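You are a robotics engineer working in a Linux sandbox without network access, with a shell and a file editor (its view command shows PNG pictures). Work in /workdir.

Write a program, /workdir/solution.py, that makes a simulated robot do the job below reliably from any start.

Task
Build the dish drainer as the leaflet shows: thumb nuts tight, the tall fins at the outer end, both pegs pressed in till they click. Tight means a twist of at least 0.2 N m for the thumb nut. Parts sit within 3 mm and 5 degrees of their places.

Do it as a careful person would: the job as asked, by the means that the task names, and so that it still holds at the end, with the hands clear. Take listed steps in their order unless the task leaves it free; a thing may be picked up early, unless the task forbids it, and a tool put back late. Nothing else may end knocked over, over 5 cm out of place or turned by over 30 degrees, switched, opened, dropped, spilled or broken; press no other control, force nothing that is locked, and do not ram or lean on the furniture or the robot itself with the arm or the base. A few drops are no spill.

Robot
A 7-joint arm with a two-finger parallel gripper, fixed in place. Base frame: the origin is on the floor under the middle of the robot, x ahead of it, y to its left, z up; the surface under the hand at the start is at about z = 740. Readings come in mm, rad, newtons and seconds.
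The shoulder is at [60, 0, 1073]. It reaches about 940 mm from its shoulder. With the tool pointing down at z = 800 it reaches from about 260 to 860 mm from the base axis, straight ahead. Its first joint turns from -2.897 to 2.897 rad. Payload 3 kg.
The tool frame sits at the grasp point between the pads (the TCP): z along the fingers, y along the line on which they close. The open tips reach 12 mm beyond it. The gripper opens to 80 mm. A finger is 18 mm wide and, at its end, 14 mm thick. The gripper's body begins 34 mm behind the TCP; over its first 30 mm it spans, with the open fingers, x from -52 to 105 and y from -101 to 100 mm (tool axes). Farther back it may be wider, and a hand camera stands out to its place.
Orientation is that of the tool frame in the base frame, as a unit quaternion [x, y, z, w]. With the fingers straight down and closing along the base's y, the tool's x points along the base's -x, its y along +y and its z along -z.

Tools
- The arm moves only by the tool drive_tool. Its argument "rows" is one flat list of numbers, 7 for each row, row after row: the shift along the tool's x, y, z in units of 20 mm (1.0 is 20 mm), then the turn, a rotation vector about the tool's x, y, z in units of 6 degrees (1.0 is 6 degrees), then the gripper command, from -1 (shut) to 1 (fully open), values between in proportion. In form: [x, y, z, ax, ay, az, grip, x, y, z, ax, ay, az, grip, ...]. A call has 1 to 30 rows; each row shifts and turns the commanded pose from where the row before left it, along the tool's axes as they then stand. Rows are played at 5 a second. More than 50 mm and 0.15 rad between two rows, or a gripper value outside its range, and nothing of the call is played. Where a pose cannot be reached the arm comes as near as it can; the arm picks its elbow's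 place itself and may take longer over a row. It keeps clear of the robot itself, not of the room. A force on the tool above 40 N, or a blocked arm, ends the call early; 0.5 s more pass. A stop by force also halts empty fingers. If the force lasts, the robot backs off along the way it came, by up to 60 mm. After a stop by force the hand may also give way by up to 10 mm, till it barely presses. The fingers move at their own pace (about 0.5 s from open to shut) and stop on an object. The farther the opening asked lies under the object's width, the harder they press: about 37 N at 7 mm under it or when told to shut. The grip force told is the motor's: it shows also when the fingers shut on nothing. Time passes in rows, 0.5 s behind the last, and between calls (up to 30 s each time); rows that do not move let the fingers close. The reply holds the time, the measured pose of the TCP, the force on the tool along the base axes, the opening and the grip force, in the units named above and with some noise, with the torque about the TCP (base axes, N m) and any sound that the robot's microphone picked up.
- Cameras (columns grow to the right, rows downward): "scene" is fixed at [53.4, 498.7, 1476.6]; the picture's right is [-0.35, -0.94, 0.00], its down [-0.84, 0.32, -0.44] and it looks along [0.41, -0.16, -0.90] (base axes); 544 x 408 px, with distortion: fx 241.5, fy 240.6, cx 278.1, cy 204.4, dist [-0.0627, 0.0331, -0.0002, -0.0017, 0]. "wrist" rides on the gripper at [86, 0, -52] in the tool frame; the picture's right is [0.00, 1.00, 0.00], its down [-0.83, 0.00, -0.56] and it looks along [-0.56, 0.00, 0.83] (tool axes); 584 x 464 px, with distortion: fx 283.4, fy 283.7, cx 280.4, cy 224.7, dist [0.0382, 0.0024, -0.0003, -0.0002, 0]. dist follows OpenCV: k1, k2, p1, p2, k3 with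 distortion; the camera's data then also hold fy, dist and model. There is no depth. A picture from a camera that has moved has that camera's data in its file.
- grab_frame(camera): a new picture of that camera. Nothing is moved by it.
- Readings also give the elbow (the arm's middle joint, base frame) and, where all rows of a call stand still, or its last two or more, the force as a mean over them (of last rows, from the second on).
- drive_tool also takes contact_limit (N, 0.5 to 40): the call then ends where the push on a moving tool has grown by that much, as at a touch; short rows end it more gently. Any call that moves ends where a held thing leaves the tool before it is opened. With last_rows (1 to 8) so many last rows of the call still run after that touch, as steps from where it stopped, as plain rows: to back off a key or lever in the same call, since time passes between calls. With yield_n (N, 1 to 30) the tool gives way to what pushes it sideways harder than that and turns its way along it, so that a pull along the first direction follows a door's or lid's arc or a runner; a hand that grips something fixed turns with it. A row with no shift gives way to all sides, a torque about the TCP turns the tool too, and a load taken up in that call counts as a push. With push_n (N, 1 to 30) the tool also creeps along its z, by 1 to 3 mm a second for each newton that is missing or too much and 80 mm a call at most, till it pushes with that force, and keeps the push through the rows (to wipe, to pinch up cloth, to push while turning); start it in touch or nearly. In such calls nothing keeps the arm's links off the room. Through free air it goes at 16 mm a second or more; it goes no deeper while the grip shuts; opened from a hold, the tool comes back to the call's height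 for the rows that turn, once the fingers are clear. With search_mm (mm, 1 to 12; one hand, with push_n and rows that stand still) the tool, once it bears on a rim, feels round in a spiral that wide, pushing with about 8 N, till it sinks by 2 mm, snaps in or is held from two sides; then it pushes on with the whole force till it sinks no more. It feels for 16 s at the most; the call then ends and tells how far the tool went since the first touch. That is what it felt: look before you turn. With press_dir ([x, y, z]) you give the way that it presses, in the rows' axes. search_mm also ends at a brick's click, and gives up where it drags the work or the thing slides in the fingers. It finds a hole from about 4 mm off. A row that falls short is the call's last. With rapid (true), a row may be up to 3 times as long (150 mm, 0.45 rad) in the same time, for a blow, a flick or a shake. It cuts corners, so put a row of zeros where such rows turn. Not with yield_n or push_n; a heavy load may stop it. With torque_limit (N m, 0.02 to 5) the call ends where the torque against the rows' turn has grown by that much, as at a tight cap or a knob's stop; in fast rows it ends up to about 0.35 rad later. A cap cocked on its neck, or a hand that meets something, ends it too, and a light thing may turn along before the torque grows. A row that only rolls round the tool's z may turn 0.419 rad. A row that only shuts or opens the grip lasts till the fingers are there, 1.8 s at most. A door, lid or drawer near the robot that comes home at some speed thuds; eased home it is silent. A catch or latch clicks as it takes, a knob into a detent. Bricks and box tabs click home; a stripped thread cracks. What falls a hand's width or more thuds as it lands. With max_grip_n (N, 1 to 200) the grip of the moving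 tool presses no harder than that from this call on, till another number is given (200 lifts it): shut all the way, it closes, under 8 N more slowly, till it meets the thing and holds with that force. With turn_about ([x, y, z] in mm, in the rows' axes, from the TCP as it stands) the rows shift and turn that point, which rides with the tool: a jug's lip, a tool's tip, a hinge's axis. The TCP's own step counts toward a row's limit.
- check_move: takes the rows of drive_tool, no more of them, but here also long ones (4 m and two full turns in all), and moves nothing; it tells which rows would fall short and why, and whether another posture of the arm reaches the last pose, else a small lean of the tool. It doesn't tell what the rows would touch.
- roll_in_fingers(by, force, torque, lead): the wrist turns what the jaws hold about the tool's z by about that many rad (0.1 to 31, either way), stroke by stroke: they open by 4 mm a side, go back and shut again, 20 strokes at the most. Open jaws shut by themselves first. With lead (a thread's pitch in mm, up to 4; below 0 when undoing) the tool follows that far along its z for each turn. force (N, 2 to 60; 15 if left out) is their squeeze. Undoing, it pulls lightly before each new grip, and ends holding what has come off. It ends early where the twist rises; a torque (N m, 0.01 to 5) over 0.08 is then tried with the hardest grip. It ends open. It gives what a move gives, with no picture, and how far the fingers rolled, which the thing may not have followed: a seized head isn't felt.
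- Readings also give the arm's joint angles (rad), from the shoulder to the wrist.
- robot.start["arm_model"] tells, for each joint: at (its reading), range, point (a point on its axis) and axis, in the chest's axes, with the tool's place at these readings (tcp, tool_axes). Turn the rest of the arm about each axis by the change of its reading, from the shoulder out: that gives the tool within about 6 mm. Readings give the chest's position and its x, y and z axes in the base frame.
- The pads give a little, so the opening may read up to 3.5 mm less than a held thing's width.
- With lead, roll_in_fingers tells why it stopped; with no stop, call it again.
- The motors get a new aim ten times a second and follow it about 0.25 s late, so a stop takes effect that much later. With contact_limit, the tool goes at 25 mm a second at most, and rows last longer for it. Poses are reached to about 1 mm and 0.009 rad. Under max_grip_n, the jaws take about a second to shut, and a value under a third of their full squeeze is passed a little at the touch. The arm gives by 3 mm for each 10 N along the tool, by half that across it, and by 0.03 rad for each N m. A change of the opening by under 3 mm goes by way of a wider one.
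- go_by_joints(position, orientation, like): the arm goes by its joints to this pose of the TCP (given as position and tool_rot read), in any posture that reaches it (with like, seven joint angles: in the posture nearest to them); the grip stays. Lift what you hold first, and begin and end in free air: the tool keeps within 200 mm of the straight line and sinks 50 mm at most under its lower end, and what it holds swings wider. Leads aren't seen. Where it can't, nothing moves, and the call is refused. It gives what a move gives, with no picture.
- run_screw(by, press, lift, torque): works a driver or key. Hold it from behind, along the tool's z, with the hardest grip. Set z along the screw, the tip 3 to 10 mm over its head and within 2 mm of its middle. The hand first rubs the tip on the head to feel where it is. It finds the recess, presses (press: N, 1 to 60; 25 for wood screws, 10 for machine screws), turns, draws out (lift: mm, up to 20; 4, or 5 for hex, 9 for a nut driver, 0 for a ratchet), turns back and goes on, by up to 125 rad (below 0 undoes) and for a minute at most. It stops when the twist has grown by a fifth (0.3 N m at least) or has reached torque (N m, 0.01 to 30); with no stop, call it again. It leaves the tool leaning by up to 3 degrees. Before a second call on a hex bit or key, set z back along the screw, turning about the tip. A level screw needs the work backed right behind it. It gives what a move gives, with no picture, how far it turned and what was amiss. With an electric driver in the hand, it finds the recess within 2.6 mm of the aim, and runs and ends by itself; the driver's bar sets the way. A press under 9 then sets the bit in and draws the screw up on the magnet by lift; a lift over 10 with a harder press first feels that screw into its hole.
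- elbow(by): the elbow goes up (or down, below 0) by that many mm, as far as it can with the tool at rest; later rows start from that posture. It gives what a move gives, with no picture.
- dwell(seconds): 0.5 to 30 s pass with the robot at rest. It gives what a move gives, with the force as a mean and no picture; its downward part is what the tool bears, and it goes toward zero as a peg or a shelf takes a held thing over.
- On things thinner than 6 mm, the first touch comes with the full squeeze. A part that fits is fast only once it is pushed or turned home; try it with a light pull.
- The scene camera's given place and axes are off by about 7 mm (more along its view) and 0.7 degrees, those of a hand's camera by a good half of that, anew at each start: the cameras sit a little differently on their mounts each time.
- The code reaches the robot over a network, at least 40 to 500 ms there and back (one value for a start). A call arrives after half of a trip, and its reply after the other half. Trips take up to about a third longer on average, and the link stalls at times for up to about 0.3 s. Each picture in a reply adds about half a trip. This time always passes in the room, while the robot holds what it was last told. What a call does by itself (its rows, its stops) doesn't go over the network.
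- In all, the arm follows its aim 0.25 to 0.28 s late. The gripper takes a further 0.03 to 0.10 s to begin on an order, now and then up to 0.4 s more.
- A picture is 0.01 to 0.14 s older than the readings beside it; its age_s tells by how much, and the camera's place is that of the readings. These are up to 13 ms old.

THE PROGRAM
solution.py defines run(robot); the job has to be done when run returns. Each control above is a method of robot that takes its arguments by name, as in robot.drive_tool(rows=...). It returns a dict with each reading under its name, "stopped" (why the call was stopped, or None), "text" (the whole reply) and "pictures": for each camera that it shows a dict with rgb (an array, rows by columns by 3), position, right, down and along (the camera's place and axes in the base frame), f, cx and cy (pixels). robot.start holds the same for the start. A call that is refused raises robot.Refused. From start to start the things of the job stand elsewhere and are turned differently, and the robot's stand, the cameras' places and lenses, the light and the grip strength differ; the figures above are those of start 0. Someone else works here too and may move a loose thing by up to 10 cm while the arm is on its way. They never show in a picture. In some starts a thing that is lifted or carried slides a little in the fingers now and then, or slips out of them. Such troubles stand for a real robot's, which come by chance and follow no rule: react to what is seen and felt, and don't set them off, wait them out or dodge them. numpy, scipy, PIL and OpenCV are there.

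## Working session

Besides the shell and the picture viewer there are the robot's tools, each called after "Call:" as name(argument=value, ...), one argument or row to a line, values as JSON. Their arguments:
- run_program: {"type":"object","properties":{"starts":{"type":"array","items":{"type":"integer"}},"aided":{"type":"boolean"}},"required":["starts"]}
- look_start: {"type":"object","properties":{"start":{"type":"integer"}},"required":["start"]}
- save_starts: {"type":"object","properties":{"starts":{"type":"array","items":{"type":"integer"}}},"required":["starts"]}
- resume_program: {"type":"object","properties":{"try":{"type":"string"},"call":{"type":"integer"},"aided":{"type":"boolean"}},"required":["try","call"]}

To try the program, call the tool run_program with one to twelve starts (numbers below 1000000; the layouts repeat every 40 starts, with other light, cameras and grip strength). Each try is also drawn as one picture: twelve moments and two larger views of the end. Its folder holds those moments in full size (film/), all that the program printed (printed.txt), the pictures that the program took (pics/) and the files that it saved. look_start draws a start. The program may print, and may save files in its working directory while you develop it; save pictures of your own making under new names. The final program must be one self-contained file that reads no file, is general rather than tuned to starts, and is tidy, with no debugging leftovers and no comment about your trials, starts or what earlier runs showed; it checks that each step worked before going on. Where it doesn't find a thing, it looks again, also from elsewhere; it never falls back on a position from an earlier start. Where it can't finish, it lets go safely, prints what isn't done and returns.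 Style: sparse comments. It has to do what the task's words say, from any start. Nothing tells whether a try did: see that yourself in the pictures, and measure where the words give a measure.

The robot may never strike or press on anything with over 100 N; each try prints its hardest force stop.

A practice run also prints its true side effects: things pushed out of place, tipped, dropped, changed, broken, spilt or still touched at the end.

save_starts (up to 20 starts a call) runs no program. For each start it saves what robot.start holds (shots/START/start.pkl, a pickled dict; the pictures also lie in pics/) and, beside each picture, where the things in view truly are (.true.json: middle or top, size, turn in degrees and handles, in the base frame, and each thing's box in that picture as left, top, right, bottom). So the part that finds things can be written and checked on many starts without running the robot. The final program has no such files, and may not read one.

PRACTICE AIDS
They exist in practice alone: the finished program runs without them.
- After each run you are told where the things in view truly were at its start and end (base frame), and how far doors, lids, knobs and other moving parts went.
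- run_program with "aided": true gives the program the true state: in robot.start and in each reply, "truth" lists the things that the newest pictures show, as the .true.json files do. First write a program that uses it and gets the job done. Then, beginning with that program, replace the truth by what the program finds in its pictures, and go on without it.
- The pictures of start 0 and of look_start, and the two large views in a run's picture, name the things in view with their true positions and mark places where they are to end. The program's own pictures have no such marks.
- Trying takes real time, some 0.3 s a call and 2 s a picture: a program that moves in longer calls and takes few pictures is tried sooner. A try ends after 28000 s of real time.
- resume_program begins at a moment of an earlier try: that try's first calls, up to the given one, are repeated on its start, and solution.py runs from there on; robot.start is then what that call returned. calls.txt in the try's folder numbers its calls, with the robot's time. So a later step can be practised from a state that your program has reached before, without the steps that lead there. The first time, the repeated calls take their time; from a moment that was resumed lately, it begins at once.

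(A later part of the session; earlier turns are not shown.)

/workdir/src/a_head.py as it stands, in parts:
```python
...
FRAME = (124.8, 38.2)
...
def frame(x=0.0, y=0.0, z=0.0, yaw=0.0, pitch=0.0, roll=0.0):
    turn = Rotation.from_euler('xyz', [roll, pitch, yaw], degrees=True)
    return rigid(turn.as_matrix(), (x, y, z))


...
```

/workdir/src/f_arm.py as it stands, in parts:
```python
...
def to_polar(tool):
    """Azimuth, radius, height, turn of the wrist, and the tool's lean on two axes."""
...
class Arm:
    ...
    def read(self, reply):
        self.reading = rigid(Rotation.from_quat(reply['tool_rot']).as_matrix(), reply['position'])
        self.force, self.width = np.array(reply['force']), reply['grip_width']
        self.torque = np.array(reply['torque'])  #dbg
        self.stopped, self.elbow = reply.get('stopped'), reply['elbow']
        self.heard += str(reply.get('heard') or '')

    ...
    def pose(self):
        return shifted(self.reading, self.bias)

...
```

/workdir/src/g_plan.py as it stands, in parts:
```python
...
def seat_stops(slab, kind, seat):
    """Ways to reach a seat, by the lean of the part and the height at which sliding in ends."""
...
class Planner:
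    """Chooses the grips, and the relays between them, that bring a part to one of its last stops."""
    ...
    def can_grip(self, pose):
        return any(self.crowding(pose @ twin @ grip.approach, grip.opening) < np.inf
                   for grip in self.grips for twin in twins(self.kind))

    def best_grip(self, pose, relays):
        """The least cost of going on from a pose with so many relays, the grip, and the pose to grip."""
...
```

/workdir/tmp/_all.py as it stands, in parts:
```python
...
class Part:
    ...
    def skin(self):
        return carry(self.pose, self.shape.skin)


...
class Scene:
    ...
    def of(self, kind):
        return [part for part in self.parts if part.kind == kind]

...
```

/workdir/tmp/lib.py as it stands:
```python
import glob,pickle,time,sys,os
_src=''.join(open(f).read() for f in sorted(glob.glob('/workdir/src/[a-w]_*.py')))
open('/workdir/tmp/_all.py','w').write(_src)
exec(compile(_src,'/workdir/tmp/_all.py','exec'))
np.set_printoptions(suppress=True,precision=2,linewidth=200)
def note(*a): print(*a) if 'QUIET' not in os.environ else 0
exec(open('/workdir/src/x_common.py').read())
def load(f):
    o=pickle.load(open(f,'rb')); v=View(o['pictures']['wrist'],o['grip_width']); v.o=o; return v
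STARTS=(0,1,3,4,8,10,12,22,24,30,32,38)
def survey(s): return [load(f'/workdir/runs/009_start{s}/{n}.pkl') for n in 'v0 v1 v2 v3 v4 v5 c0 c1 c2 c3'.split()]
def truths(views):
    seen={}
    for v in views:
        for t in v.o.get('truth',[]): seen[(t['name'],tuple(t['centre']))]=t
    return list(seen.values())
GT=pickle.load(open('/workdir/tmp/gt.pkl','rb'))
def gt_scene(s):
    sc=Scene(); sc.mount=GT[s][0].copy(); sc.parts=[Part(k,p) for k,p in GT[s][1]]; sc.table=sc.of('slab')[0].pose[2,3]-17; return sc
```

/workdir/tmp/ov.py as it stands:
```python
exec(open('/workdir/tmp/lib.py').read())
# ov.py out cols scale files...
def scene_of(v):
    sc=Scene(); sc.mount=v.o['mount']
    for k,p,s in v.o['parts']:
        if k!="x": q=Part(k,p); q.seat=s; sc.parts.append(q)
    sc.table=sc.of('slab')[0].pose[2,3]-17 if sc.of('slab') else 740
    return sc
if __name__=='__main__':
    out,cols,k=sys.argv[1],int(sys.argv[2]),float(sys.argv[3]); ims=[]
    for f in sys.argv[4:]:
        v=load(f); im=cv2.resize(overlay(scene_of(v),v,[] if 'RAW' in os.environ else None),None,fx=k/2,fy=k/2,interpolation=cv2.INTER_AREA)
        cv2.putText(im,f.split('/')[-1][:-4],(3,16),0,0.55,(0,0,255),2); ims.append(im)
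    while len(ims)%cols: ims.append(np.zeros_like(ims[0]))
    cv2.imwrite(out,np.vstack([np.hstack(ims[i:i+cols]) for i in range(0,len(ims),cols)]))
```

Call:
run_program(
  starts=[192,193,194,195,196,197,198,199,200,201,202,203],
  aided=true,
)

```text
start 192: the program ran to its end; ended at 1304 s after 810 calls; force stops 0; side effects: none; picture: runs/035_start192/film.png
truly, at the start (base frame, mm): drainer slab middle [571.0, -22.0, 765.0], turned -88.0 degrees; notched rail middle [346.0, 37.0, 751.0], turned -91.0 degrees; notched rail middle [398.0, -83.0, 751.0], turned -91.0 degrees; tall plate fin middle [647.0, 421.0, 795.0], turned -107.0 degrees; tall plate fin middle [617.0, 323.0, 795.0], turned -107.0 degrees; tall plate fin middle [607.0, 291.0, 795.0], turned -107.0 degrees; short plate fin middle [637.0, 388.0, 779.0], turned -107.0 degrees; short plate fin middle [627.0, 356.0, 779.0], turned -107.0 degrees; short plate fin middle [597.0, 258.0, 779.0], turned -107.0 degrees; cutlery holder middle [642.0, -339.0, 781.0], turned -133.0 degrees; cutlery divider middle [531.0, -268.0, 809.0], turned -89.0 degrees; thumb nut middle [417.0, 192.0, 748.0], turned 164.0 degrees; thumb nut middle [382.0, 360.0, 748.0], turned -139.0 degrees; thumb nut middle [449.0, -132.0, 748.0], turned -29.0 degrees; thumb nut middle [358.0, -281.0, 748.0], turned 106.0 degrees; drying peg middle [532.0, -324.0, 808.0], turned 91.0 degrees
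truly, at the end (base frame, mm): drainer slab middle [567.0, -23.0, 765.0], turned -88.0 degrees; notched rail middle [611.0, 50.0, 768.0], turned 92.0 degrees; notched rail middle [520.0, 49.0, 768.0], turned -88.0 degrees; tall plate fin middle [565.0, 63.0, 806.0], turned -89.0 degrees; tall plate fin middle [564.0, 89.0, 806.0], turned -89.0 degrees; tall plate fin middle [564.0, 116.0, 806.0], turned -89.0 degrees; short plate fin middle [567.0, -18.0, 790.0], turned -89.0 degrees; short plate fin middle [567.0, 9.0, 790.0], turned -89.0 degrees; short plate fin middle [566.0, 36.0, 790.0], turned -89.0 degrees; cutlery holder middle [609.0, -146.0, 798.0], turned -88.0 degrees; cutlery divider middle [609.0, -145.0, 812.0], turned -88.0 degrees; thumb nut middle [613.0, -54.0, 787.0], turned 124.0 degrees; thumb nut middle [607.0, 154.0, 787.0], turned 148.0 degrees; thumb nut middle [517.0, 152.0, 787.0], turned -30.0 degrees; thumb nut middle [523.0, -56.0, 787.0], turned 124.0 degrees; drying peg middle [528.0, -109.0, 808.0], turned 107.0 degrees
The drainer is built.

start 193: the program ran to its end; ended at 1373 s after 882 calls; force stops 0; side effects: none; picture: runs/035_start193/film.png
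truly, at the start (base frame, mm): drainer slab middle [509.0, 477.0, 765.0], turned -51.0 degrees; notched rail middle [307.0, 404.0, 751.0], turned 146.0 degrees; notched rail middle [407.0, 208.0, 751.0], turned -43.0 degrees; tall plate fin middle [185.0, 769.0, 795.0], turned -44.0 degrees; tall plate fin middle [259.0, 699.0, 795.0], turned -44.0 degrees; tall plate fin middle [283.0, 675.0, 795.0], turned -44.0 degrees; short plate fin middle [209.0, 746.0, 779.0], turned -44.0 degrees; short plate fin middle [234.0, 722.0, 779.0], turned -44.0 degrees; short plate fin middle [308.0, 652.0, 779.0], turned -44.0 degrees; cutlery holder middle [825.0, 328.0, 781.0], turned 149.0 degrees; cutlery divider middle [652.0, 251.0, 809.0], turned -38.0 degrees; thumb nut middle [178.0, 539.0, 748.0], turned -118.0 degrees; thumb nut middle [142.0, 656.0, 748.0], turned 102.0 degrees; thumb nut middle [670.0, 142.0, 748.0], turned 42.0 degrees; thumb nut middle [566.0, 179.0, 748.0], turned 137.0 degrees; drying peg middle [696.0, 216.0, 808.0], turned 142.0 degrees
truly, at the end (base frame, mm): drainer slab middle [508.0, 475.0, 765.0], turned -51.0 degrees; notched rail middle [428.0, 504.0, 768.0], turned 129.0 degrees; notched rail middle [499.0, 560.0, 768.0], turned -51.0 degrees; tall plate fin middle [455.0, 542.0, 806.0], turned -51.0 degrees; tall plate fin middle [438.0, 563.0, 806.0], turned -51.0 degrees; tall plate fin middle [421.0, 584.0, 806.0], turned -51.0 degrees; short plate fin middle [488.0, 501.0, 790.0], turned -51.0 degrees; short plate fin middle [472.0, 522.0, 790.0], turned -51.0 degrees; short plate fin middle [506.0, 480.0, 790.0], turned -51.0 degrees; cutlery holder middle [617.0, 401.0, 798.0], turned -51.0 degrees; cutlery divider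 middle [617.0, 401.0, 812.0], turned -51.0 degrees; thumb nut middle [564.0, 478.0, 787.0], turned 104.0 degrees; thumb nut middle [493.0, 422.0, 787.0], turned 43.0 degrees; drying peg middle [530.0, 383.0, 808.0], turned 156.0 degrees; drying peg middle [576.0, 325.0, 807.0], turned 158.0 degrees; peg holder middle [696.0, 216.0, 758.0], turned -38.0 degrees
The drainer is built.

start 194: the program ran to its end; ended at 1332 s after 816 calls; force stops 0; side effects: none; picture: runs/035_start194/film.png
truly, at the start (base frame, mm): drainer slab middle [511.0, 417.0, 765.0], turned -46.0 degrees; notched rail middle [324.0, 228.0, 751.0], turned 134.0 degrees; notched rail middle [394.0, 304.0, 751.0], turned 158.0 degrees; tall plate fin middle [138.0, 655.0, 795.0], turned -31.0 degrees; tall plate fin middle [225.0, 602.0, 795.0], turned -31.0 degrees; tall plate fin middle [255.0, 584.0, 795.0], turned -31.0 degrees; short plate fin middle [167.0, 637.0, 779.0], turned -31.0 degrees; short plate fin middle [196.0, 620.0, 779.0], turned -31.0 degrees; short plate fin middle [284.0, 567.0, 779.0], turned -31.0 degrees; cutlery holder middle [755.0, 179.0, 781.0], turned -39.0 degrees; cutlery divider middle [625.0, 119.0, 809.0], turned -67.0 degrees; thumb nut middle [189.0, 450.0, 748.0], turned -55.0 degrees; thumb nut middle [91.0, 481.0, 748.0], turned 149.0 degrees; thumb nut middle [432.0, 86.0, 748.0], turned -84.0 degrees; thumb nut middle [619.0, -75.0, 748.0], turned 163.0 degrees; drying peg middle [646.0, 68.0, 808.0], turned 113.0 degrees
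truly, at the end (base frame, mm): drainer slab middle [510.0, 414.0, 765.0], turned -46.0 degrees; notched rail middle [427.0, 436.0, 768.0], turned 134.0 degrees; notched rail middle [492.0, 498.0, 768.0], turned -46.0 degrees; tall plate fin middle [451.0, 476.0, 806.0], turned -46.0 degrees; tall plate fin middle [432.0, 496.0, 806.0], turned -47.0 degrees; tall plate fin middle [413.0, 515.0, 806.0], turned -47.0 degrees; short plate fin middle [488.0, 438.0, 790.0], turned -46.0 degrees; short plate fin middle [469.0, 457.0, 790.0], turned -46.0 degrees; short plate fin middle [506.0, 419.0, 790.0], turned -46.0 degrees; cutlery holder middle [623.0, 350.0, 798.0], turned 134.0 degrees; cutlery divider middle [623.0, 351.0, 812.0], turned -46.0 degrees; thumb nut middle [421.0, 573.0, 787.0], turned -98.0 degrees; thumb nut middle [500.0, 360.0, 787.0], turned 89.0 degrees; thumb nut middle [356.0, 511.0, 787.0], turned -36.0 degrees; thumb nut middle [565.0, 422.0, 787.0], turned 167.0 degrees; drying peg middle [591.0, 269.0, 807.0], turned 134.0 degrees
The drainer is built.

start 195: the program ran to its end; ended at 1354 s after 806 calls; force stops 0; side effects: none; picture: runs/035_start195/film.png
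truly, at the start (base frame, mm): drainer slab middle [588.0, 138.0, 765.0], turned -92.0 degrees; notched rail middle [348.0, 134.0, 751.0], turned 100.0 degrees; notched rail middle [454.0, 193.0, 751.0], turned 91.0 degrees; tall plate fin middle [579.0, 575.0, 795.0], turned -74.0 degrees; tall plate fin middle [607.0, 477.0, 795.0], turned -74.0 degrees; tall plate fin middle [616.0, 444.0, 795.0], turned -74.0 degrees; short plate fin middle [588.0, 542.0, 779.0], turned -74.0 degrees; short plate fin middle [597.0, 509.0, 779.0], turned -74.0 degrees; short plate fin middle [625.0, 411.0, 779.0], turned -74.0 degrees; cutlery holder middle [726.0, -285.0, 781.0], turned 112.0 degrees; cutlery divider middle [520.0, -157.0, 809.0], turned -102.0 degrees; thumb nut middle [378.0, 450.0, 748.0], turned 149.0 degrees; thumb nut middle [352.0, 516.0, 748.0], turned -117.0 degrees; thumb nut middle [418.0, -3.0, 748.0], turned 52.0 degrees; thumb nut middle [386.0, -255.0, 748.0], turned 137.0 degrees; drying peg middle [508.0, -212.0, 808.0], turned 78.0 degrees
truly, at the end (base frame, mm): drainer slab middle [587.0, 137.0, 765.0], turned -92.0 degrees; notched rail middle [634.0, 207.0, 768.0], turned 88.0 degrees; notched rail middle [545.0, 210.0, 768.0], turned 88.0 degrees; tall plate fin middle [590.0, 222.0, 806.0], turned -92.0 degrees; tall plate fin middle [591.0, 249.0, 806.0], turned -92.0 degrees; tall plate fin middle [592.0, 276.0, 806.0], turned -92.0 degrees; short plate fin middle [587.0, 142.0, 790.0], turned -92.0 degrees; short plate fin middle [588.0, 169.0, 790.0], turned -92.0 degrees; short plate fin middle [589.0, 196.0, 790.0], turned -92.0 degrees; cutlery holder middle [620.0, 10.0, 798.0], turned -92.0 degrees; cutlery divider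 middle [620.0, 10.0, 812.0], turned -92.0 degrees; thumb nut middle [631.0, 103.0, 787.0], turned 167.0 degrees; thumb nut middle [541.0, 106.0, 787.0], turned 37.0 degrees; drying peg middle [539.0, -22.0, 807.0], turned 103.0 degrees; drying peg middle [542.0, 53.0, 807.0], turned 118.0 degrees; peg holder middle [508.0, -212.0, 758.0], turned -102.0 degrees
Trying again: something has been moved.
The drainer is built.

start 196: the program ran to its end; ended at 1310 s after 748 calls; force stops 0; side effects: none; picture: runs/035_start196/film.png
truly, at the start (base frame, mm): drainer slab middle [545.0, 285.0, 765.0], turned -44.0 degrees; notched rail middle [327.0, 250.0, 751.0], turned 138.0 degrees; notched rail middle [399.0, 104.0, 751.0], turned -47.0 degrees; tall plate fin middle [218.0, 615.0, 795.0], turned -63.0 degrees; tall plate fin middle [264.0, 524.0, 795.0], turned -63.0 degrees; tall plate fin middle [280.0, 494.0, 795.0], turned -63.0 degrees; short plate fin middle [233.0, 584.0, 779.0], turned -63.0 degrees; short plate fin middle [249.0, 554.0, 779.0], turned -63.0 degrees; short plate fin middle [295.0, 463.0, 779.0], turned -63.0 degrees; cutlery holder middle [843.0, 180.0, 781.0], turned 120.0 degrees; cutlery divider middle [569.0, 55.0, 809.0], turned -44.0 degrees; thumb nut middle [205.0, 399.0, 748.0], turned -149.0 degrees; thumb nut middle [110.0, 423.0, 748.0], turned 135.0 degrees; thumb nut middle [551.0, -58.0, 748.0], turned 38.0 degrees; thumb nut middle [810.0, -108.0, 748.0], turned -86.0 degrees; drying peg middle [609.0, 15.0, 808.0], turned 136.0 degrees
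truly, at the end (base frame, mm): drainer slab middle [544.0, 284.0, 765.0], turned -44.0 degrees; notched rail middle [460.0, 301.0, 768.0], turned 136.0 degrees; notched rail middle [522.0, 366.0, 768.0], turned 136.0 degrees; tall plate fin middle [482.0, 343.0, 806.0], turned -44.0 degrees; tall plate fin middle [462.0, 361.0, 806.0], turned -44.0 degrees; tall plate fin middle [443.0, 380.0, 806.0], turned -44.0 degrees; short plate fin middle [540.0, 287.0, 790.0], turned -44.0 degrees; short plate fin middle [520.0, 306.0, 790.0], turned -44.0 degrees; short plate fin middle [501.0, 325.0, 790.0], turned -44.0 degrees; cutlery holder middle [661.0, 225.0, 798.0], turned -43.0 degrees; cutlery divider middle [661.0, 225.0, 812.0], turned -43.0 degrees; thumb nut middle [598.0, 294.0, 787.0], turned 141.0 degrees; thumb nut middle [448.0, 438.0, 787.0], turned 100.0 degrees; thumb nut middle [536.0, 229.0, 787.0], turned 30.0 degrees; thumb nut middle [386.0, 373.0, 787.0], turned -63.0 degrees; drying peg middle [631.0, 143.0, 808.0], turned 151.0 degrees
The drainer is built.

start 197: the program ran to its end; ended at 1377 s after 790 calls; force stops 0; side effects: none; picture: runs/035_start197/film.png
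truly, at the start (base frame, mm): drainer slab middle [541.0, 342.0, 765.0], turned -41.0 degrees; notched rail middle [403.0, 174.0, 751.0], turned -50.0 degrees; notched rail middle [474.0, 192.0, 751.0], turned -43.0 degrees; tall plate fin middle [260.0, 674.0, 795.0], turned -55.0 degrees; tall plate fin middle [319.0, 590.0, 795.0], turned -55.0 degrees; tall plate fin middle [338.0, 562.0, 795.0], turned -55.0 degrees; short plate fin middle [280.0, 646.0, 779.0], turned -55.0 degrees; short plate fin middle [299.0, 618.0, 779.0], turned -55.0 degrees; short plate fin middle [358.0, 534.0, 779.0], turned -55.0 degrees; cutlery holder middle [870.0, 169.0, 781.0], turned -131.0 degrees; cutlery divider middle [727.0, 125.0, 809.0], turned -35.0 degrees; thumb nut middle [229.0, 468.0, 748.0], turned -59.0 degrees; thumb nut middle [71.0, 472.0, 748.0], turned 124.0 degrees; thumb nut middle [721.0, 29.0, 748.0], turned 67.0 degrees; thumb nut middle [510.0, 34.0, 748.0], turned -128.0 degrees; drying peg middle [773.0, 93.0, 808.0], turned 145.0 degrees
truly, at the end (base frame, mm): drainer slab middle [539.0, 343.0, 765.0], turned -41.0 degrees; notched rail middle [455.0, 356.0, 768.0], turned -41.0 degrees; notched rail middle [514.0, 425.0, 768.0], turned 139.0 degrees; tall plate fin middle [474.0, 399.0, 806.0], turned -41.0 degrees; tall plate fin middle [454.0, 416.0, 806.0], turned -41.0 degrees; tall plate fin middle [433.0, 434.0, 806.0], turned -41.0 degrees; short plate fin middle [515.0, 364.0, 790.0], turned -41.0 degrees; short plate fin middle [494.0, 382.0, 790.0], turned -41.0 degrees; short plate fin middle [535.0, 346.0, 790.0], turned -41.0 degrees; cutlery holder middle [659.0, 290.0, 798.0], turned 140.0 degrees; cutlery divider middle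 [659.0, 291.0, 812.0], turned -40.0 degrees; thumb nut middle [534.0, 288.0, 787.0], turned -110.0 degrees; thumb nut middle [376.0, 424.0, 787.0], turned 71.0 degrees; thumb nut middle [593.0, 356.0, 787.0], turned 13.0 degrees; thumb nut middle [435.0, 492.0, 787.0], turned -89.0 degrees; drying peg middle [633.0, 208.0, 807.0], turned 154.0 degrees
The drainer is built.

start 198: the program ran to its end; ended at 1260 s after 775 calls; force stops 0; side effects: none; picture: runs/035_start198/film.png
truly, at the start (base frame, mm): drainer slab middle [507.0, 476.0, 765.0], turned -40.0 degrees; notched rail middle [318.0, 391.0, 751.0], turned -73.0 degrees; notched rail middle [394.0, 180.0, 751.0], turned 135.0 degrees; tall plate fin middle [168.0, 794.0, 795.0], turned -46.0 degrees; tall plate fin middle [239.0, 720.0, 795.0], turned -46.0 degrees; tall plate fin middle [262.0, 696.0, 795.0], turned -46.0 degrees; short plate fin middle [192.0, 769.0, 779.0], turned -46.0 degrees; short plate fin middle [215.0, 745.0, 779.0], turned -46.0 degrees; short plate fin middle [286.0, 671.0, 779.0], turned -46.0 degrees; cutlery holder middle [463.0, 233.0, 781.0], turned -62.0 degrees; cutlery divider middle [685.0, 256.0, 809.0], turned -51.0 degrees; thumb nut middle [168.0, 619.0, 748.0], turned -119.0 degrees; thumb nut middle [116.0, 529.0, 748.0], turned 137.0 degrees; thumb nut middle [632.0, 156.0, 748.0], turned 114.0 degrees; thumb nut middle [781.0, -4.0, 748.0], turned -178.0 degrees; drying peg middle [721.0, 212.0, 808.0], turned 129.0 degrees
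truly, at the end (base frame, mm): drainer slab middle [506.0, 474.0, 765.0], turned -40.0 degrees; notched rail middle [421.0, 486.0, 768.0], turned -40.0 degrees; notched rail middle [479.0, 555.0, 768.0], turned -39.0 degrees; tall plate fin middle [440.0, 529.0, 806.0], turned -40.0 degrees; tall plate fin middle [419.0, 546.0, 806.0], turned -40.0 degrees; tall plate fin middle [398.0, 563.0, 806.0], turned -40.0 degrees; short plate fin middle [502.0, 478.0, 790.0], turned -40.0 degrees; short plate fin middle [481.0, 495.0, 790.0], turned -40.0 degrees; short plate fin middle [460.0, 512.0, 790.0], turned -40.0 degrees; cutlery holder middle [626.0, 424.0, 798.0], turned -40.0 degrees; cutlery divider middle [626.0, 425.0, 812.0], turned -39.0 degrees; thumb nut middle [559.0, 489.0, 787.0], turned -127.0 degrees; thumb nut middle [502.0, 419.0, 787.0], turned 111.0 degrees; drying peg middle [545.0, 388.0, 808.0], turned 155.0 degrees; drying peg middle [603.0, 340.0, 808.0], turned 140.0 degrees; peg holder middle [721.0, 212.0, 758.0], turned -51.0 degrees
Trying again: the rail could not be picked up.
The drainer is built.

start 199: the program ran to its end; ended at 1503 s after 793 calls; force stops 0; side effects: none; picture: runs/035_start199/film.png
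truly, at the start (base frame, mm): drainer slab middle [637.0, 99.0, 765.0], turned -89.0 degrees; notched rail middle [444.0, 194.0, 751.0], turned 53.0 degrees; notched rail middle [396.0, -151.0, 751.0], turned 81.0 degrees; tall plate fin middle [620.0, 543.0, 795.0], turned -94.0 degrees; tall plate fin middle [613.0, 441.0, 795.0], turned -94.0 degrees; tall plate fin middle [610.0, 407.0, 795.0], turned -94.0 degrees; short plate fin middle [617.0, 509.0, 779.0], turned -94.0 degrees; short plate fin middle [615.0, 475.0, 779.0], turned -94.0 degrees; short plate fin middle [608.0, 374.0, 779.0], turned -94.0 degrees; cutlery holder middle [788.0, -307.0, 781.0], turned -37.0 degrees; cutlery divider middle [548.0, -195.0, 809.0], turned -73.0 degrees; thumb nut middle [435.0, 344.0, 748.0], turned 122.0 degrees; thumb nut middle [392.0, 510.0, 748.0], turned 69.0 degrees; thumb nut middle [467.0, -257.0, 748.0], turned -155.0 degrees; thumb nut middle [468.0, -355.0, 748.0], turned -82.0 degrees; drying peg middle [565.0, -249.0, 808.0], turned 107.0 degrees
truly, at the end (base frame, mm): drainer slab middle [636.0, 98.0, 765.0], turned -90.0 degrees; notched rail middle [591.0, 170.0, 768.0], turned 90.0 degrees; notched rail middle [681.0, 171.0, 768.0], turned 91.0 degrees; tall plate fin middle [636.0, 184.0, 806.0], turned -90.0 degrees; tall plate fin middle [635.0, 211.0, 806.0], turned -90.0 degrees; tall plate fin middle [635.0, 238.0, 806.0], turned -90.0 degrees; short plate fin middle [636.0, 103.0, 790.0], turned -90.0 degrees; short plate fin middle [636.0, 130.0, 790.0], turned -90.0 degrees; short plate fin middle [636.0, 157.0, 790.0], turned -90.0 degrees; cutlery holder middle [675.0, -27.0, 798.0], turned 90.0 degrees; cutlery divider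 middle [674.0, -27.0, 812.0], turned -90.0 degrees; thumb nut middle [681.0, 66.0, 787.0], turned -178.0 degrees; thumb nut middle [591.0, 65.0, 787.0], turned -60.0 degrees; drying peg middle [596.0, -63.0, 807.0], turned 135.0 degrees; drying peg middle [595.0, 13.0, 808.0], turned 135.0 degrees; peg holder middle [565.0, -249.0, 758.0], turned -74.0 degrees
Trying again: the rail slipped out of the fingers.
Trying again: the rail slipped out of the fingers.
Trying again: something has been moved.
The drainer is built.

start 200: the program ran to its end; ended at 2544 s after 1340 calls; force stops 0; side effects: none; picture: runs/035_start200/film.png
truly, at the start (base frame, mm): drainer slab middle [415.0, 458.0, 765.0], turned 143.0 degrees; notched rail middle [291.0, 363.0, 751.0], turned 136.0 degrees; notched rail middle [400.0, 175.0, 751.0], turned 127.0 degrees; tall plate fin middle [135.0, 809.0, 795.0], turned -56.0 degrees; tall plate fin middle [191.0, 724.0, 795.0], turned -56.0 degrees; tall plate fin middle [210.0, 695.0, 795.0], turned -56.0 degrees; short plate fin middle [154.0, 780.0, 779.0], turned -56.0 degrees; short plate fin middle [172.0, 752.0, 779.0], turned -56.0 degrees; short plate fin middle [229.0, 667.0, 779.0], turned -56.0 degrees; cutlery holder middle [776.0, 243.0, 781.0], turned -51.0 degrees; cutlery divider middle [547.0, 211.0, 809.0], turned -51.0 degrees; thumb nut middle [141.0, 447.0, 748.0], turned -35.0 degrees; thumb nut middle [10.0, 569.0, 748.0], turned 104.0 degrees; thumb nut middle [577.0, 67.0, 748.0], turned 40.0 degrees; thumb nut middle [532.0, 26.0, 748.0], turned 5.0 degrees; drying peg middle [583.0, 167.0, 808.0], turned 129.0 degrees
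truly, at the end (base frame, mm): drainer slab middle [414.0, 457.0, 765.0], turned 143.0 degrees; notched rail middle [444.0, 377.0, 768.0], turned 143.0 degrees; notched rail middle [498.0, 449.0, 768.0], turned 143.0 degrees; tall plate fin middle [481.0, 405.0, 806.0], turned -37.0 degrees; tall plate fin middle [503.0, 389.0, 806.0], turned -37.0 degrees; tall plate fin middle [524.0, 373.0, 806.0], turned -37.0 degrees; short plate fin middle [417.0, 453.0, 790.0], turned -37.0 degrees; short plate fin middle [438.0, 437.0, 790.0], turned -37.0 degrees; short plate fin middle [460.0, 421.0, 790.0], turned -37.0 degrees; cutlery holder middle [659.0, 310.0, 769.0], turned -46.0 degrees; cutlery divider middle [547.0, 211.0, 809.0], turned -51.0 degrees; thumb nut middle [528.0, 315.0, 787.0], turned -97.0 degrees; thumb nut middle [582.0, 387.0, 787.0], turned 16.0 degrees; thumb nut middle [361.0, 440.0, 787.0], turned 34.0 degrees; thumb nut middle [416.0, 512.0, 787.0], turned 26.0 degrees; peg holder middle [583.0, 167.0, 758.0], turned -51.0 degrees
Trying again: the holder slipped out of the fingers.
Trying again: the holder slipped out of the fingers.
Stopped: the holder could not be put in its place.
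Not done: holder, divider, peg, peg

start 201: the program ran to its end; ended at 1565 s after 905 calls; force stops 0; side effects: none; picture: runs/035_start201/film.png
truly, at the start (base frame, mm): drainer slab middle [548.0, 362.0, 765.0], turned -39.0 degrees; notched rail middle [34.0, 507.0, 751.0], turned 139.0 degrees; notched rail middle [480.0, 86.0, 751.0], turned 122.0 degrees; tall plate fin middle [222.0, 628.0, 795.0], turned -34.0 degrees; tall plate fin middle [307.0, 572.0, 795.0], turned -34.0 degrees; tall plate fin middle [335.0, 553.0, 795.0], turned -34.0 degrees; short plate fin middle [250.0, 610.0, 779.0], turned -34.0 degrees; short plate fin middle [279.0, 591.0, 779.0], turned -34.0 degrees; short plate fin middle [364.0, 534.0, 779.0], turned -34.0 degrees; cutlery holder middle [800.0, 190.0, 781.0], turned -51.0 degrees; cutlery divider middle [718.0, 89.0, 809.0], turned -49.0 degrees; thumb nut middle [219.0, 330.0, 748.0], turned -85.0 degrees; thumb nut middle [150.0, 540.0, 748.0], turned -74.0 degrees; thumb nut middle [638.0, 113.0, 748.0], turned -24.0 degrees; thumb nut middle [643.0, -86.0, 748.0], turned 160.0 degrees; drying peg middle [755.0, 47.0, 808.0], turned 131.0 degrees
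truly, at the end (base frame, mm): drainer slab middle [547.0, 360.0, 765.0], turned -39.0 degrees; notched rail middle [462.0, 370.0, 768.0], turned 141.0 degrees; notched rail middle [519.0, 440.0, 768.0], turned -39.0 degrees; tall plate fin middle [480.0, 413.0, 806.0], turned -39.0 degrees; tall plate fin middle [459.0, 431.0, 806.0], turned -39.0 degrees; tall plate fin middle [438.0, 448.0, 806.0], turned -39.0 degrees; short plate fin middle [521.0, 379.0, 790.0], turned -39.0 degrees; short plate fin middle [500.0, 397.0, 790.0], turned -39.0 degrees; short plate fin middle [542.0, 362.0, 790.0], turned -39.0 degrees; cutlery holder middle [668.0, 311.0, 798.0], turned -39.0 degrees; cutlery divider middle [668.0, 312.0, 812.0], turned -39.0 degrees; thumb nut middle [600.0, 374.0, 787.0], turned 133.0 degrees; thumb nut middle [543.0, 305.0, 787.0], turned 33.0 degrees; thumb nut middle [382.0, 436.0, 787.0], turned -154.0 degrees; drying peg middle [587.0, 273.0, 808.0], turned 155.0 degrees; drying peg middle [645.0, 226.0, 808.0], turned 141.0 degrees
The drainer is built.

start 202: the program ran to its end; ended at 1312 s after 778 calls; force stops 0; side effects: none; picture: runs/035_start202/film.png
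truly, at the start (base frame, mm): drainer slab middle [398.0, 372.0, 765.0], turned -45.0 degrees; notched rail middle [110.0, 390.0, 751.0], turned 150.0 degrees; notched rail middle [308.0, 209.0, 751.0], turned 115.0 degrees; tall plate fin middle [121.0, 713.0, 795.0], turned -30.0 degrees; tall plate fin middle [209.0, 662.0, 795.0], turned -30.0 degrees; tall plate fin middle [239.0, 645.0, 795.0], turned -30.0 degrees; short plate fin middle [150.0, 696.0, 779.0], turned -30.0 degrees; short plate fin middle [180.0, 679.0, 779.0], turned -30.0 degrees; short plate fin middle [269.0, 629.0, 779.0], turned -30.0 degrees; cutlery holder middle [788.0, 148.0, 781.0], turned 105.0 degrees; cutlery divider middle [587.0, 121.0, 809.0], turned -51.0 degrees; thumb nut middle [122.0, 536.0, 748.0], turned -64.0 degrees; thumb nut middle [53.0, 542.0, 748.0], turned 82.0 degrees; thumb nut middle [499.0, 99.0, 748.0], turned 80.0 degrees; thumb nut middle [531.0, 36.0, 748.0], turned -34.0 degrees; drying peg middle [623.0, 78.0, 808.0], turned 129.0 degrees
truly, at the end (base frame, mm): drainer slab middle [398.0, 371.0, 765.0], turned -45.0 degrees; notched rail middle [314.0, 390.0, 768.0], turned 136.0 degrees; notched rail middle [377.0, 454.0, 768.0], turned 136.0 degrees; tall plate fin middle [336.0, 431.0, 806.0], turned -45.0 degrees; tall plate fin middle [317.0, 450.0, 806.0], turned -45.0 degrees; tall plate fin middle [298.0, 469.0, 806.0], turned -45.0 degrees; short plate fin middle [393.0, 374.0, 790.0], turned -45.0 degrees; short plate fin middle [374.0, 393.0, 790.0], turned -45.0 degrees; short plate fin middle [355.0, 412.0, 790.0], turned -45.0 degrees; cutlery holder middle [513.0, 310.0, 798.0], turned 136.0 degrees; cutlery divider middle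 [513.0, 310.0, 812.0], turned -44.0 degrees; thumb nut middle [452.0, 380.0, 787.0], turned 113.0 degrees; thumb nut middle [389.0, 316.0, 787.0], turned -44.0 degrees; drying peg middle [482.0, 229.0, 808.0], turned 151.0 degrees; drying peg middle [429.0, 282.0, 808.0], turned 165.0 degrees; dish drainer leaflet middle [621.0, 500.0, 873.0], turned -34.0 degrees
The drainer is built.

start 203: the program ran to its end; ended at 1369 s after 846 calls; force stops 0; side effects: none; picture: runs/035_start203/film.png
truly, at the start (base frame, mm): drainer slab middle [538.0, -8.0, 765.0], turned -87.0 degrees; notched rail middle [363.0, 113.0, 751.0], turned 95.0 degrees; notched rail middle [358.0, -243.0, 751.0], turned -91.0 degrees; tall plate fin middle [571.0, 429.0, 795.0], turned -106.0 degrees; tall plate fin middle [543.0, 331.0, 795.0], turned -106.0 degrees; tall plate fin middle [533.0, 299.0, 795.0], turned -106.0 degrees; short plate fin middle [562.0, 397.0, 779.0], turned -106.0 degrees; short plate fin middle [552.0, 364.0, 779.0], turned -106.0 degrees; short plate fin middle [524.0, 266.0, 779.0], turned -106.0 degrees; cutlery holder middle [692.0, -393.0, 781.0], turned 170.0 degrees; cutlery divider middle [433.0, -269.0, 809.0], turned -59.0 degrees; thumb nut middle [337.0, 259.0, 748.0], turned -20.0 degrees; thumb nut middle [336.0, 352.0, 748.0], turned 175.0 degrees; thumb nut middle [316.0, -329.0, 748.0], turned 111.0 degrees; thumb nut middle [348.0, -454.0, 748.0], turned -162.0 degrees; drying peg middle [462.0, -317.0, 808.0], turned 121.0 degrees
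truly, at the end (base frame, mm): drainer slab middle [536.0, -10.0, 765.0], turned -87.0 degrees; notched rail middle [488.0, 61.0, 768.0], turned 93.0 degrees; notched rail middle [578.0, 64.0, 768.0], turned 93.0 degrees; tall plate fin middle [532.0, 75.0, 806.0], turned -88.0 degrees; tall plate fin middle [531.0, 102.0, 806.0], turned -88.0 degrees; tall plate fin middle [530.0, 129.0, 806.0], turned -88.0 degrees; short plate fin middle [536.0, -5.0, 790.0], turned -88.0 degrees; short plate fin middle [535.0, 22.0, 790.0], turned -88.0 degrees; short plate fin middle [534.0, 49.0, 790.0], turned -88.0 degrees; cutlery holder middle [579.0, -133.0, 798.0], turned -87.0 degrees; cutlery divider middle [580.0, -133.0, 812.0], turned -87.0 degrees; thumb nut middle [572.0, 168.0, 787.0], turned -62.0 degrees; thumb nut middle [493.0, -44.0, 787.0], turned 92.0 degrees; thumb nut middle [482.0, 164.0, 787.0], turned 150.0 degrees; thumb nut middle [582.0, -40.0, 787.0], turned -144.0 degrees; drying peg middle [499.0, -97.0, 808.0], turned 138.0 degrees
The drainer is built.
```

```bash
cd /workdir; OMP_NUM_THREADS=1 python3 tmp/sm.py 035 | grep -v "^   .* down " | cut -c1-200 | awk '/start200/{s=1} /start201/{s=0} !s'; OMP_NUM_THREADS=1 python3 tmp/jd.py 035 | cut -c1-200; n=$(grep -n "pick holder" runs/035_start200/log.txt | head -1 | cut -d: -f1); tail -n +$n runs/035_start200/log.txt | grep -v "seen \|slab \[\|caught" | cut -c1-150 | awk '!/\[p0|\[p1/ || NR<40' | head -120
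```

```text
== 035_start192 1304 END
   short f 645 1065 in hand 0.53 0.47 0.45 0.80 0.83 [ 0.2 -0.1 2.1 0.1 -5.8 -0.2]
== 035_start193 1372 END
   peg  823 1294 in hand 0.68 0.75 0.72 0.86 0.76 [-0.1 0 -0.1 -0.2 4.3 0 ]
== 035_start194 1332 END
   tall fi 569  950 in hand 0.74 0.92 0.89 0.65 0.80 [-0.5 0.1 3.7 0 0.9 0.1]
   holder  710 1176 in hand 0.21 0.16 0.47 0.28 0.40 [ 0.2 -0.2 13.1 0.1 -0.1 0 ]
== 035_start195 1354 END
   rail  043  104 GONE rail [346.8 133.6 751.5]
   rail  057  140 fallen rail [405 175 751] up [0 0 10] 0.95 1.02
== 035_start196 1310 END
== 035_start197 1377 END
== 035_start198 1260 END
   rail  042  101 seen 0.00 [-3.6 -0.3 0 0 0 0.2]
   rail  042  107 SETBACK the rail could not be picked up
   rail  059  141 fallen rail [397 212 752] up [ 0 0 10] 0.91 0.96
== 035_start199 1502 END
   rail  025 84 SLIP [443.8 193 782.5]
   rail  041  118 fallen rail [442 194 751] up [0 0 10] 0.94 1.00
   rail  069 181 SLIP [680.2 172.5 819 ]
   rail  083  215 fallen rail [681 172 768] up [ 0 0 10] 0.83 0.82
   rail  083  215 WARN there rail
   holder  659 1264 GONE holder [ 789 -309.1 781.3]
   holder  672 1298 fallen holder [ 761 -353 781] up [0 0 10] 0.81 1.04
== 035_start201 1564 END
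   short f 695 1227 in hand 0.56 0.61 0.60 0.48 0.62 [ 2.3 0.2 3.2 0 -4.4 0.2]
== 035_start202 1312 END
   peg  778 1312 sits short fin [ 1.4 0.4 0.1 0 -2.7 -0.1] 0.86
== 035_start203 1369 END
   holder  739 1210 seen 0.79 [-5.5 -1 -0.2 0 0 0.1]
035_start192 15 
035_start193 15 
035_start194 15 short2 [-1.9  0.6  0.5] t0 y0
035_start195 15 
035_start196 15 
035_start197 15 
035_start198 15 
035_start199 15 
035_start200 15 cutlery0 [-379.1   78.2   -2.3] t0 y-14; cutlery0 [-409.3  -76.1  -28.9] t90 y-9; drying0 [-394.5  171.8    1. ] t0 y0
035_start201 15 
035_start202 15 
035_start203 15 
1332 pick holder [775.9 243.4 781. ] w 58 at [ 0.  0. 70.] tool [-70.   0.  -0.] cost 0
1339   [p0874]
1342   [p0876]
1346   width 57.8 [ 0.4  0.  -0.2] [ 0.3 -0.5  1.4  0.1 -0.   0.1] None
1351   LOST [759.4 263.8 966.5] stopped in row 7: the held thing left the tool; the commanded pose is now the measured one 
1352   SETBACK the holder slipped out of the fingers
1354   [p0884]
1358   [p0886]
1361   [p0888]
1361   fallen holder [778. 252. 781.] up [ 0.  0. 10.] 0.76 1.00
1373   [p0890]
1377   [p0892]
1380   [p0894]
1380   fallen holder [779. 253. 781.] up [-0. -0. 10.] 0.79 1.04
1380 pick holder [778.5 252.8 781. ] w 58 at [ 0.  0. 70.] tool [110.   0.  -0.] cost 0
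1389   [p0896]
1392   [p0898]
1396   width 58.2 [-0.2  0.  -0.2] [-0.5 -1.1  0.2  0.  -0.  -0.1] None
1399   lifted True 58.2 [ 0.3 -1.  -1.5]
1402   LOST [738.9 297.5 969. ] stopped in row 8: the held thing left the tool; the commanded pose is now the measured one 
1403   SETBACK the holder slipped out of the fingers
1408   [p0906]
1413   [p0908]
1416   [p0910]
1416   fallen holder [715. 192. 769.] up [-0. 10.  0.] 0.87 1.10
1428   [p0912]
1432   [p0914]
1435   [p0916]
1435   fallen holder [715. 193. 769.] up [ 0. 10. -0.] 0.84 1.01
1442   [p0918]
1447   [p0920]
1450   [p0922]
1450 drag holder [715. 193. 769.] at [715. 193. 810.] by [-7.  7.  0.]
1464   touch [-0.4  0.   0.9] [-0.4 -0.1  0.3]
1465   dragged [-6.4  6.8  0.6] [ 1.3 -1.1  6.4] None
1472   [p0930]
1477   [p0932]
1480   [p0934]
1480   fallen holder [709. 200. 769.] up [ 0. 10. -0.] 0.87 1.07
1499   fallen holder [709. 200. 769.] up [ 0. 10. -0.] 0.82 0.99
1514 drag holder [709. 200. 769.] at [709. 200. 810.] by [-3. 10.  0.]
1528   touch [0.3 0.4 1.1] [-0.1 -0.7  0.7]
1530   dragged [-2.1  9.7  1.1] [-1.  -2.8  5.6] None
1544   fallen holder [707. 208. 769.] up [ 0. 10. -0.] 0.91 1.15
1564   fallen holder [707. 208. 769.] up [ 0. 10. -0.] 0.83 1.01
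1578 drag holder [707. 208. 769.] at [707. 208. 810.] by [-5.  9.  0.]
1592   touch [ 0.8 -0.8  1.1] [-0.8 -0.6 -0.2]
1594   dragged [-4.   7.9  1. ] [ 0.5 -1.7  4.7] None
1608   fallen holder [704. 214. 769.] up [ 0. 10. -0.] 0.89 1.14
1629   fallen holder [705. 215. 769.] up [ 0. 10. -0.] 0.86 1.03
1644 drag holder [705. 215. 769.] at [705. 215. 810.] by [-5.  9.  0.]
1657   touch [1.5 0.9 0.7] [-1.4 -0.8  0.3]
1659   dragged [-2.9  9.4  0.9] [ 0.5 -2.   7. ] None
1672   fallen holder [701. 223. 769.] up [ 0. 10. -0.] 0.88 1.09
1690   elbow 29 -> 5 [-0.1 -0.1 -0.4 -0.  -0.2  0.1] None
1693   fallen holder [701. 222. 769.] up [ 0. 10. -0.] 0.82 0.99
1708 drag holder [701. 222. 769.] at [701. 222. 810.] by [-3. 10.  0.]
1721   touch [-0.8  0.4  0.8] [-0.6  0.  -0.2]
1722   dragged [-2.9  8.3  0.7] [-1.4 -1.8  6.8] None
1736   fallen holder [700. 229. 769.] up [ 0. 10. -0.] 0.90 1.14
1755   fallen holder [700. 229. 769.] up [ 0. 10. -0.] 0.79 0.95
1770 drag holder [700. 229. 769.] at [700. 229. 810.] by [-5.  9.  0.]
1783   touch [0.3 0.3 0.5] [-0.1 -0.5  0.9]
1784   dragged [-4.6  7.9  0.9] [-0.2 -1.3  5.1] None
1798   fallen holder [697. 236. 769.] up [ 0. 10. -0.] 0.93 1.19
1818   fallen holder [697. 236. 769.] up [ 0. 10. -0.] 0.82 0.98
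1832 drag holder [697. 236. 769.] at [697. 236. 810.] by [-3. 10.  0.]
1845   touch [0.8 0.3 0.5] [-0.1 -0.2  0.1]
1847   dragged [-1.2  8.9  0.7] [ 0.2 -2.   6.1] None
1860   fallen holder [696. 243. 769.] up [ 0. 10. -0.] 0.86 1.07
1879   fallen holder [696. 243. 769.] up [ 0. 10. -0.] 0.79 0.94
1894 drag holder [696. 243. 769.] at [696. 243. 810.] by [-5.  9.  0.]
1907   touch [0.5 1.1 0.7] [ 0.3 -0.2  0.5]
1909   dragged [-3.3  8.3  0.9] [ 0.1 -1.8  6.3] None
1922   fallen holder [693. 250. 769.] up [ 0. 10. -0.] 0.88 1.11
1942   fallen holder [693. 250. 769.] up [ 0. 10. -0.] 0.80 0.97
1957 drag holder [693. 250. 769.] at [693. 250. 810.] by [-5.  9.  0.]
1970   touch [-0.6  0.1  0.6] [ 0.1  1.7 -0.2]
1971   dragged [-5.   8.9  0.6] [ 0.6 -2.   6.4] None
1984   fallen holder [691. 257. 769.] up [ 0. 10. -0.] 0.92 1.17
2003   elbow 34 -> 7 [-0.5  0.5  0.8 -0.1 -0.1 -0. ] None
2006   fallen holder [691. 257. 769.] up [ 0. 10. -0.] 0.80 0.95
2021 drag holder [691. 257. 769.] at [691. 257. 810.] by [-5.  9.  0.]
2034   touch [-0.3 -0.   0.9] [-1.2  0.2  0.2]
2035   dragged [-4.8  8.1  1. ] [-0.2 -1.1  4.5] None
2048   fallen holder [687. 265. 769.] up [ 0. 10. -0.] 0.86 1.07
2069   fallen holder [687. 265. 769.] up [ 0. 10. -0.] 0.80 0.96
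2086 drag holder [687. 265. 769.] at [687. 265. 810.] by [-5.  9.  0.]
2099   touch [0.1 0.8 1. ] [-0.1 -0.2  0.9]
2100   dragged [-4.4  8.6  0.9] [ 0.4 -2.   4.4] None
2113   fallen holder [684. 272. 769.] up [ 0. 10. -0.] 0.88 1.11
2133   fallen holder [685. 272. 769.] up [ 0. 10. -0.] 0.80 0.96
2148 drag holder [685. 272. 769.] at [685. 272. 810.] by [-7.  7.  0.]
2161   touch [-0.2 -0.3  0.9] [0.1 0.6 0.2]
2162   dragged [-6.   5.7  0.7] [ 1.9 -1.   3.5] None
2176   fallen holder [679. 278. 769.] up [ 0. 10. -0.] 0.93 1.18
2196   fallen holder [679. 279. 769.] up [ 0. 10. -0.] 0.83 1.00
2211 drag holder [679. 279. 769.] at [679. 279. 810.] by [-5.  9.  0.]
2224   touch [ 0.6 -0.5  1. ] [0.4 1.2 0.7]
2225   dragged [-3.9  7.8  1.2] [-0.2 -1.4  6.7] None
2238   fallen holder [675. 286. 769.] up [ 0. 10. -0.] 0.80 0.99
2257   elbow 28 -> 3 [-0.5  0.5 -0.2 -0.  -0.2 -0. ] None
2259   fallen holder [675. 286. 769.] up [ 0. 10. -0.] 0.85 1.01
2274 drag holder [675. 286. 769.] at [675. 286. 810.] by [-5.  9.  0.]
2287   touch [-0.3 -0.   0.8] [0.3 0.7 0. ]
2288   dragged [-4.3  7.6  0.9] [-0.9 -2.7  6.6] None
2301   fallen holder [672. 293. 769.] up [ 0. 10. -0.] 0.89 1.12
2322   fallen holder [673. 293. 769.] up [ 0. 10. -0.] 0.79 0.95
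2337 drag holder [673. 293. 769.] at [673. 293. 810.] by [-5.  9.  0.]
2350   touch [-0.1 -0.1  0.7] [ 0.2 -0.4  1.3]
2351   dragged [-4.   8.1  0.5] [ 1.3 -1.9  5.8] None
2364   fallen holder [669. 300. 769.] up [ 0. 10.  0.] 0.92 1.18
2385   fallen holder [670. 300. 769.] up [ 0. 10. -0.] 0.80 0.95
2400 drag holder [670. 300. 769.] at [670. 300. 810.] by [-5.  9.  0.]
2412   touch [-0.2 -0.1  0.8] [ 0.  -1.3  1.3]
2414   dragged [-4.1  8.2  0.6] [ 0.2 -1.3  5.5] None
2427   fallen holder [666. 308. 769.] up [-0. 10. -0.] 0.87 1.08
2447   fallen holder [666. 308. 769.] up [ 0. 10. -0.] 0.83 0.99
2462 drag holder [666. 308. 769.] at [666. 308. 810.] by [-5.  9.  0.]
2474   touch [-0.6  0.3  1. ] [ 0.6  0.2 -0.4]
```

View /workdir/runs/035_start200/film.png

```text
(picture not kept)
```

```bash
cd /workdir; cat tmp/upset_tail.py; cat > tmp/dr1.py <<'E'
import os; os.environ['QUIET']='1'
__name__='x'; exec(open('/workdir/tmp/ov.py').read())
v=load('/workdir/runs/035_start200/p0922.pkl'); sc=scene_of(v); slab=sc.of('slab')[0]
sc.border=cv2.convexHull(np.float32(np.vstack([part.skin[:, :2] for part in sc.parts])))
h,=sc.of('holder'); print(h.middle, h.pose[:3,2], to_polar(frame(*h.middle))[:2])
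P=Planner(sc,h,seat_stops(slab,'holder',frame(*FRAME)))
print(len(P.grips))
for yaw in range(-180,180,15):
    m=frame(*h.middle); pose=m@frame(yaw=yaw)@inv(m)@h.pose; t=time.time()
    r=[P.best_grip(pose,k) for k in range(3)]
    print(yaw,P.can_grip(pose),['%.0f'%x[0] for x in r],'%.2fs'%(time.time()-t), [ (to_polar(x[2]@x[1].approach)[3:].round()) for x in r if x[1]][:1])
E
OMP_NUM_THREADS=1 python3 tmp/dr1.py
```

```text
# exercises the paths for parts that are found again in their seats
import random as _r
_fin=Job.finish; _press=Hand.press; _done=set()
def finish(self,part,seat):
    n=sum(p.seat is not None for p in self.scene.of(part.kind)); key=(part.kind,n)
    if key not in _done and key in(('nut',0),('rail',1),('tall fin',1),('holder',0),('divider',0),('peg',0),('peg',1)):
        _done.add(key); note('  WARN TEST forget',key); self.forget(part); return
    _fin(self,part,seat)
    if key not in _done and key==('nut',1) and part in self.scene.parts:
        _done.add(key); note('  WARN TEST forget tight'); self.forget(part); self.counts['second tries']=2
def press(self):
    if 'p' not in _done: _done.add('p'); note('  WARN TEST no press'); return
    _press(self)
_lg=Hand.let_go
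def let_go(self,opening,stop=None):
    _lg(self,opening,None)
Job.finish=finish; Hand.press=press; Hand.let_go=let_go
_ss=seat_stops
[714.72 192.74 768.97] [-0.68 -0.73 -0.  ] [ 16.4  682.51]
762
-180 False ['inf', 'inf', 'inf'] 0.03s []
-165 True ['inf', '25', '25'] 4.83s [array([ 50., -46.,  12.])]
-150 True ['inf', '14', '14'] 0.05s [array([ 56., -30.,  20.])]
-135 True ['inf', '14', '14'] 0.06s [array([ 72., -51.,  17.])]
-120 True ['inf', '16', '16'] 0.07s [array([ 87., -36.,   2.])]
-105 True ['inf', '15', '15'] 0.07s [array([102., -35.,  -7.])]
-90 True ['15', '14', '15'] 0.05s [array([116., -38., -19.])]
-75 False ['inf', 'inf', 'inf'] 0.06s []
-60 True ['24', '24', '24'] 0.05s [array([136., -45., -17.])]
-45 False ['inf', 'inf', 'inf'] 0.04s []
-30 False ['inf', 'inf', 'inf'] 0.03s []
-15 False ['inf', 'inf', 'inf'] 0.04s []
0 False ['inf', 'inf', 'inf'] 0.05s []
15 True ['inf', '19', '19'] 0.06s [array([-122.,   52.,  -20.])]
30 True ['13', '14', '14'] 0.03s [array([-115.,   60.,  -28.])]
45 True ['13', '14', '14'] 0.04s [array([-101.,   65.,  -12.])]
60 True ['12', '13', '13'] 0.05s [array([-86.,  66.,   4.])]
75 True ['11', '12', '12'] 0.04s [array([-70.,  51.,  18.])]
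90 True ['16', '12', '13'] 0.05s [array([-62.,  53.,  16.])]
105 True ['24', '24', '24'] 0.04s [array([-49.,  46.,  13.])]
120 False ['inf', 'inf', 'inf'] 0.03s []
135 False ['inf', 'inf', 'inf'] 0.03s []
150 False ['inf', 'inf', 'inf'] 0.03s []
165 False ['inf', 'inf', 'inf'] 0.03s []
```

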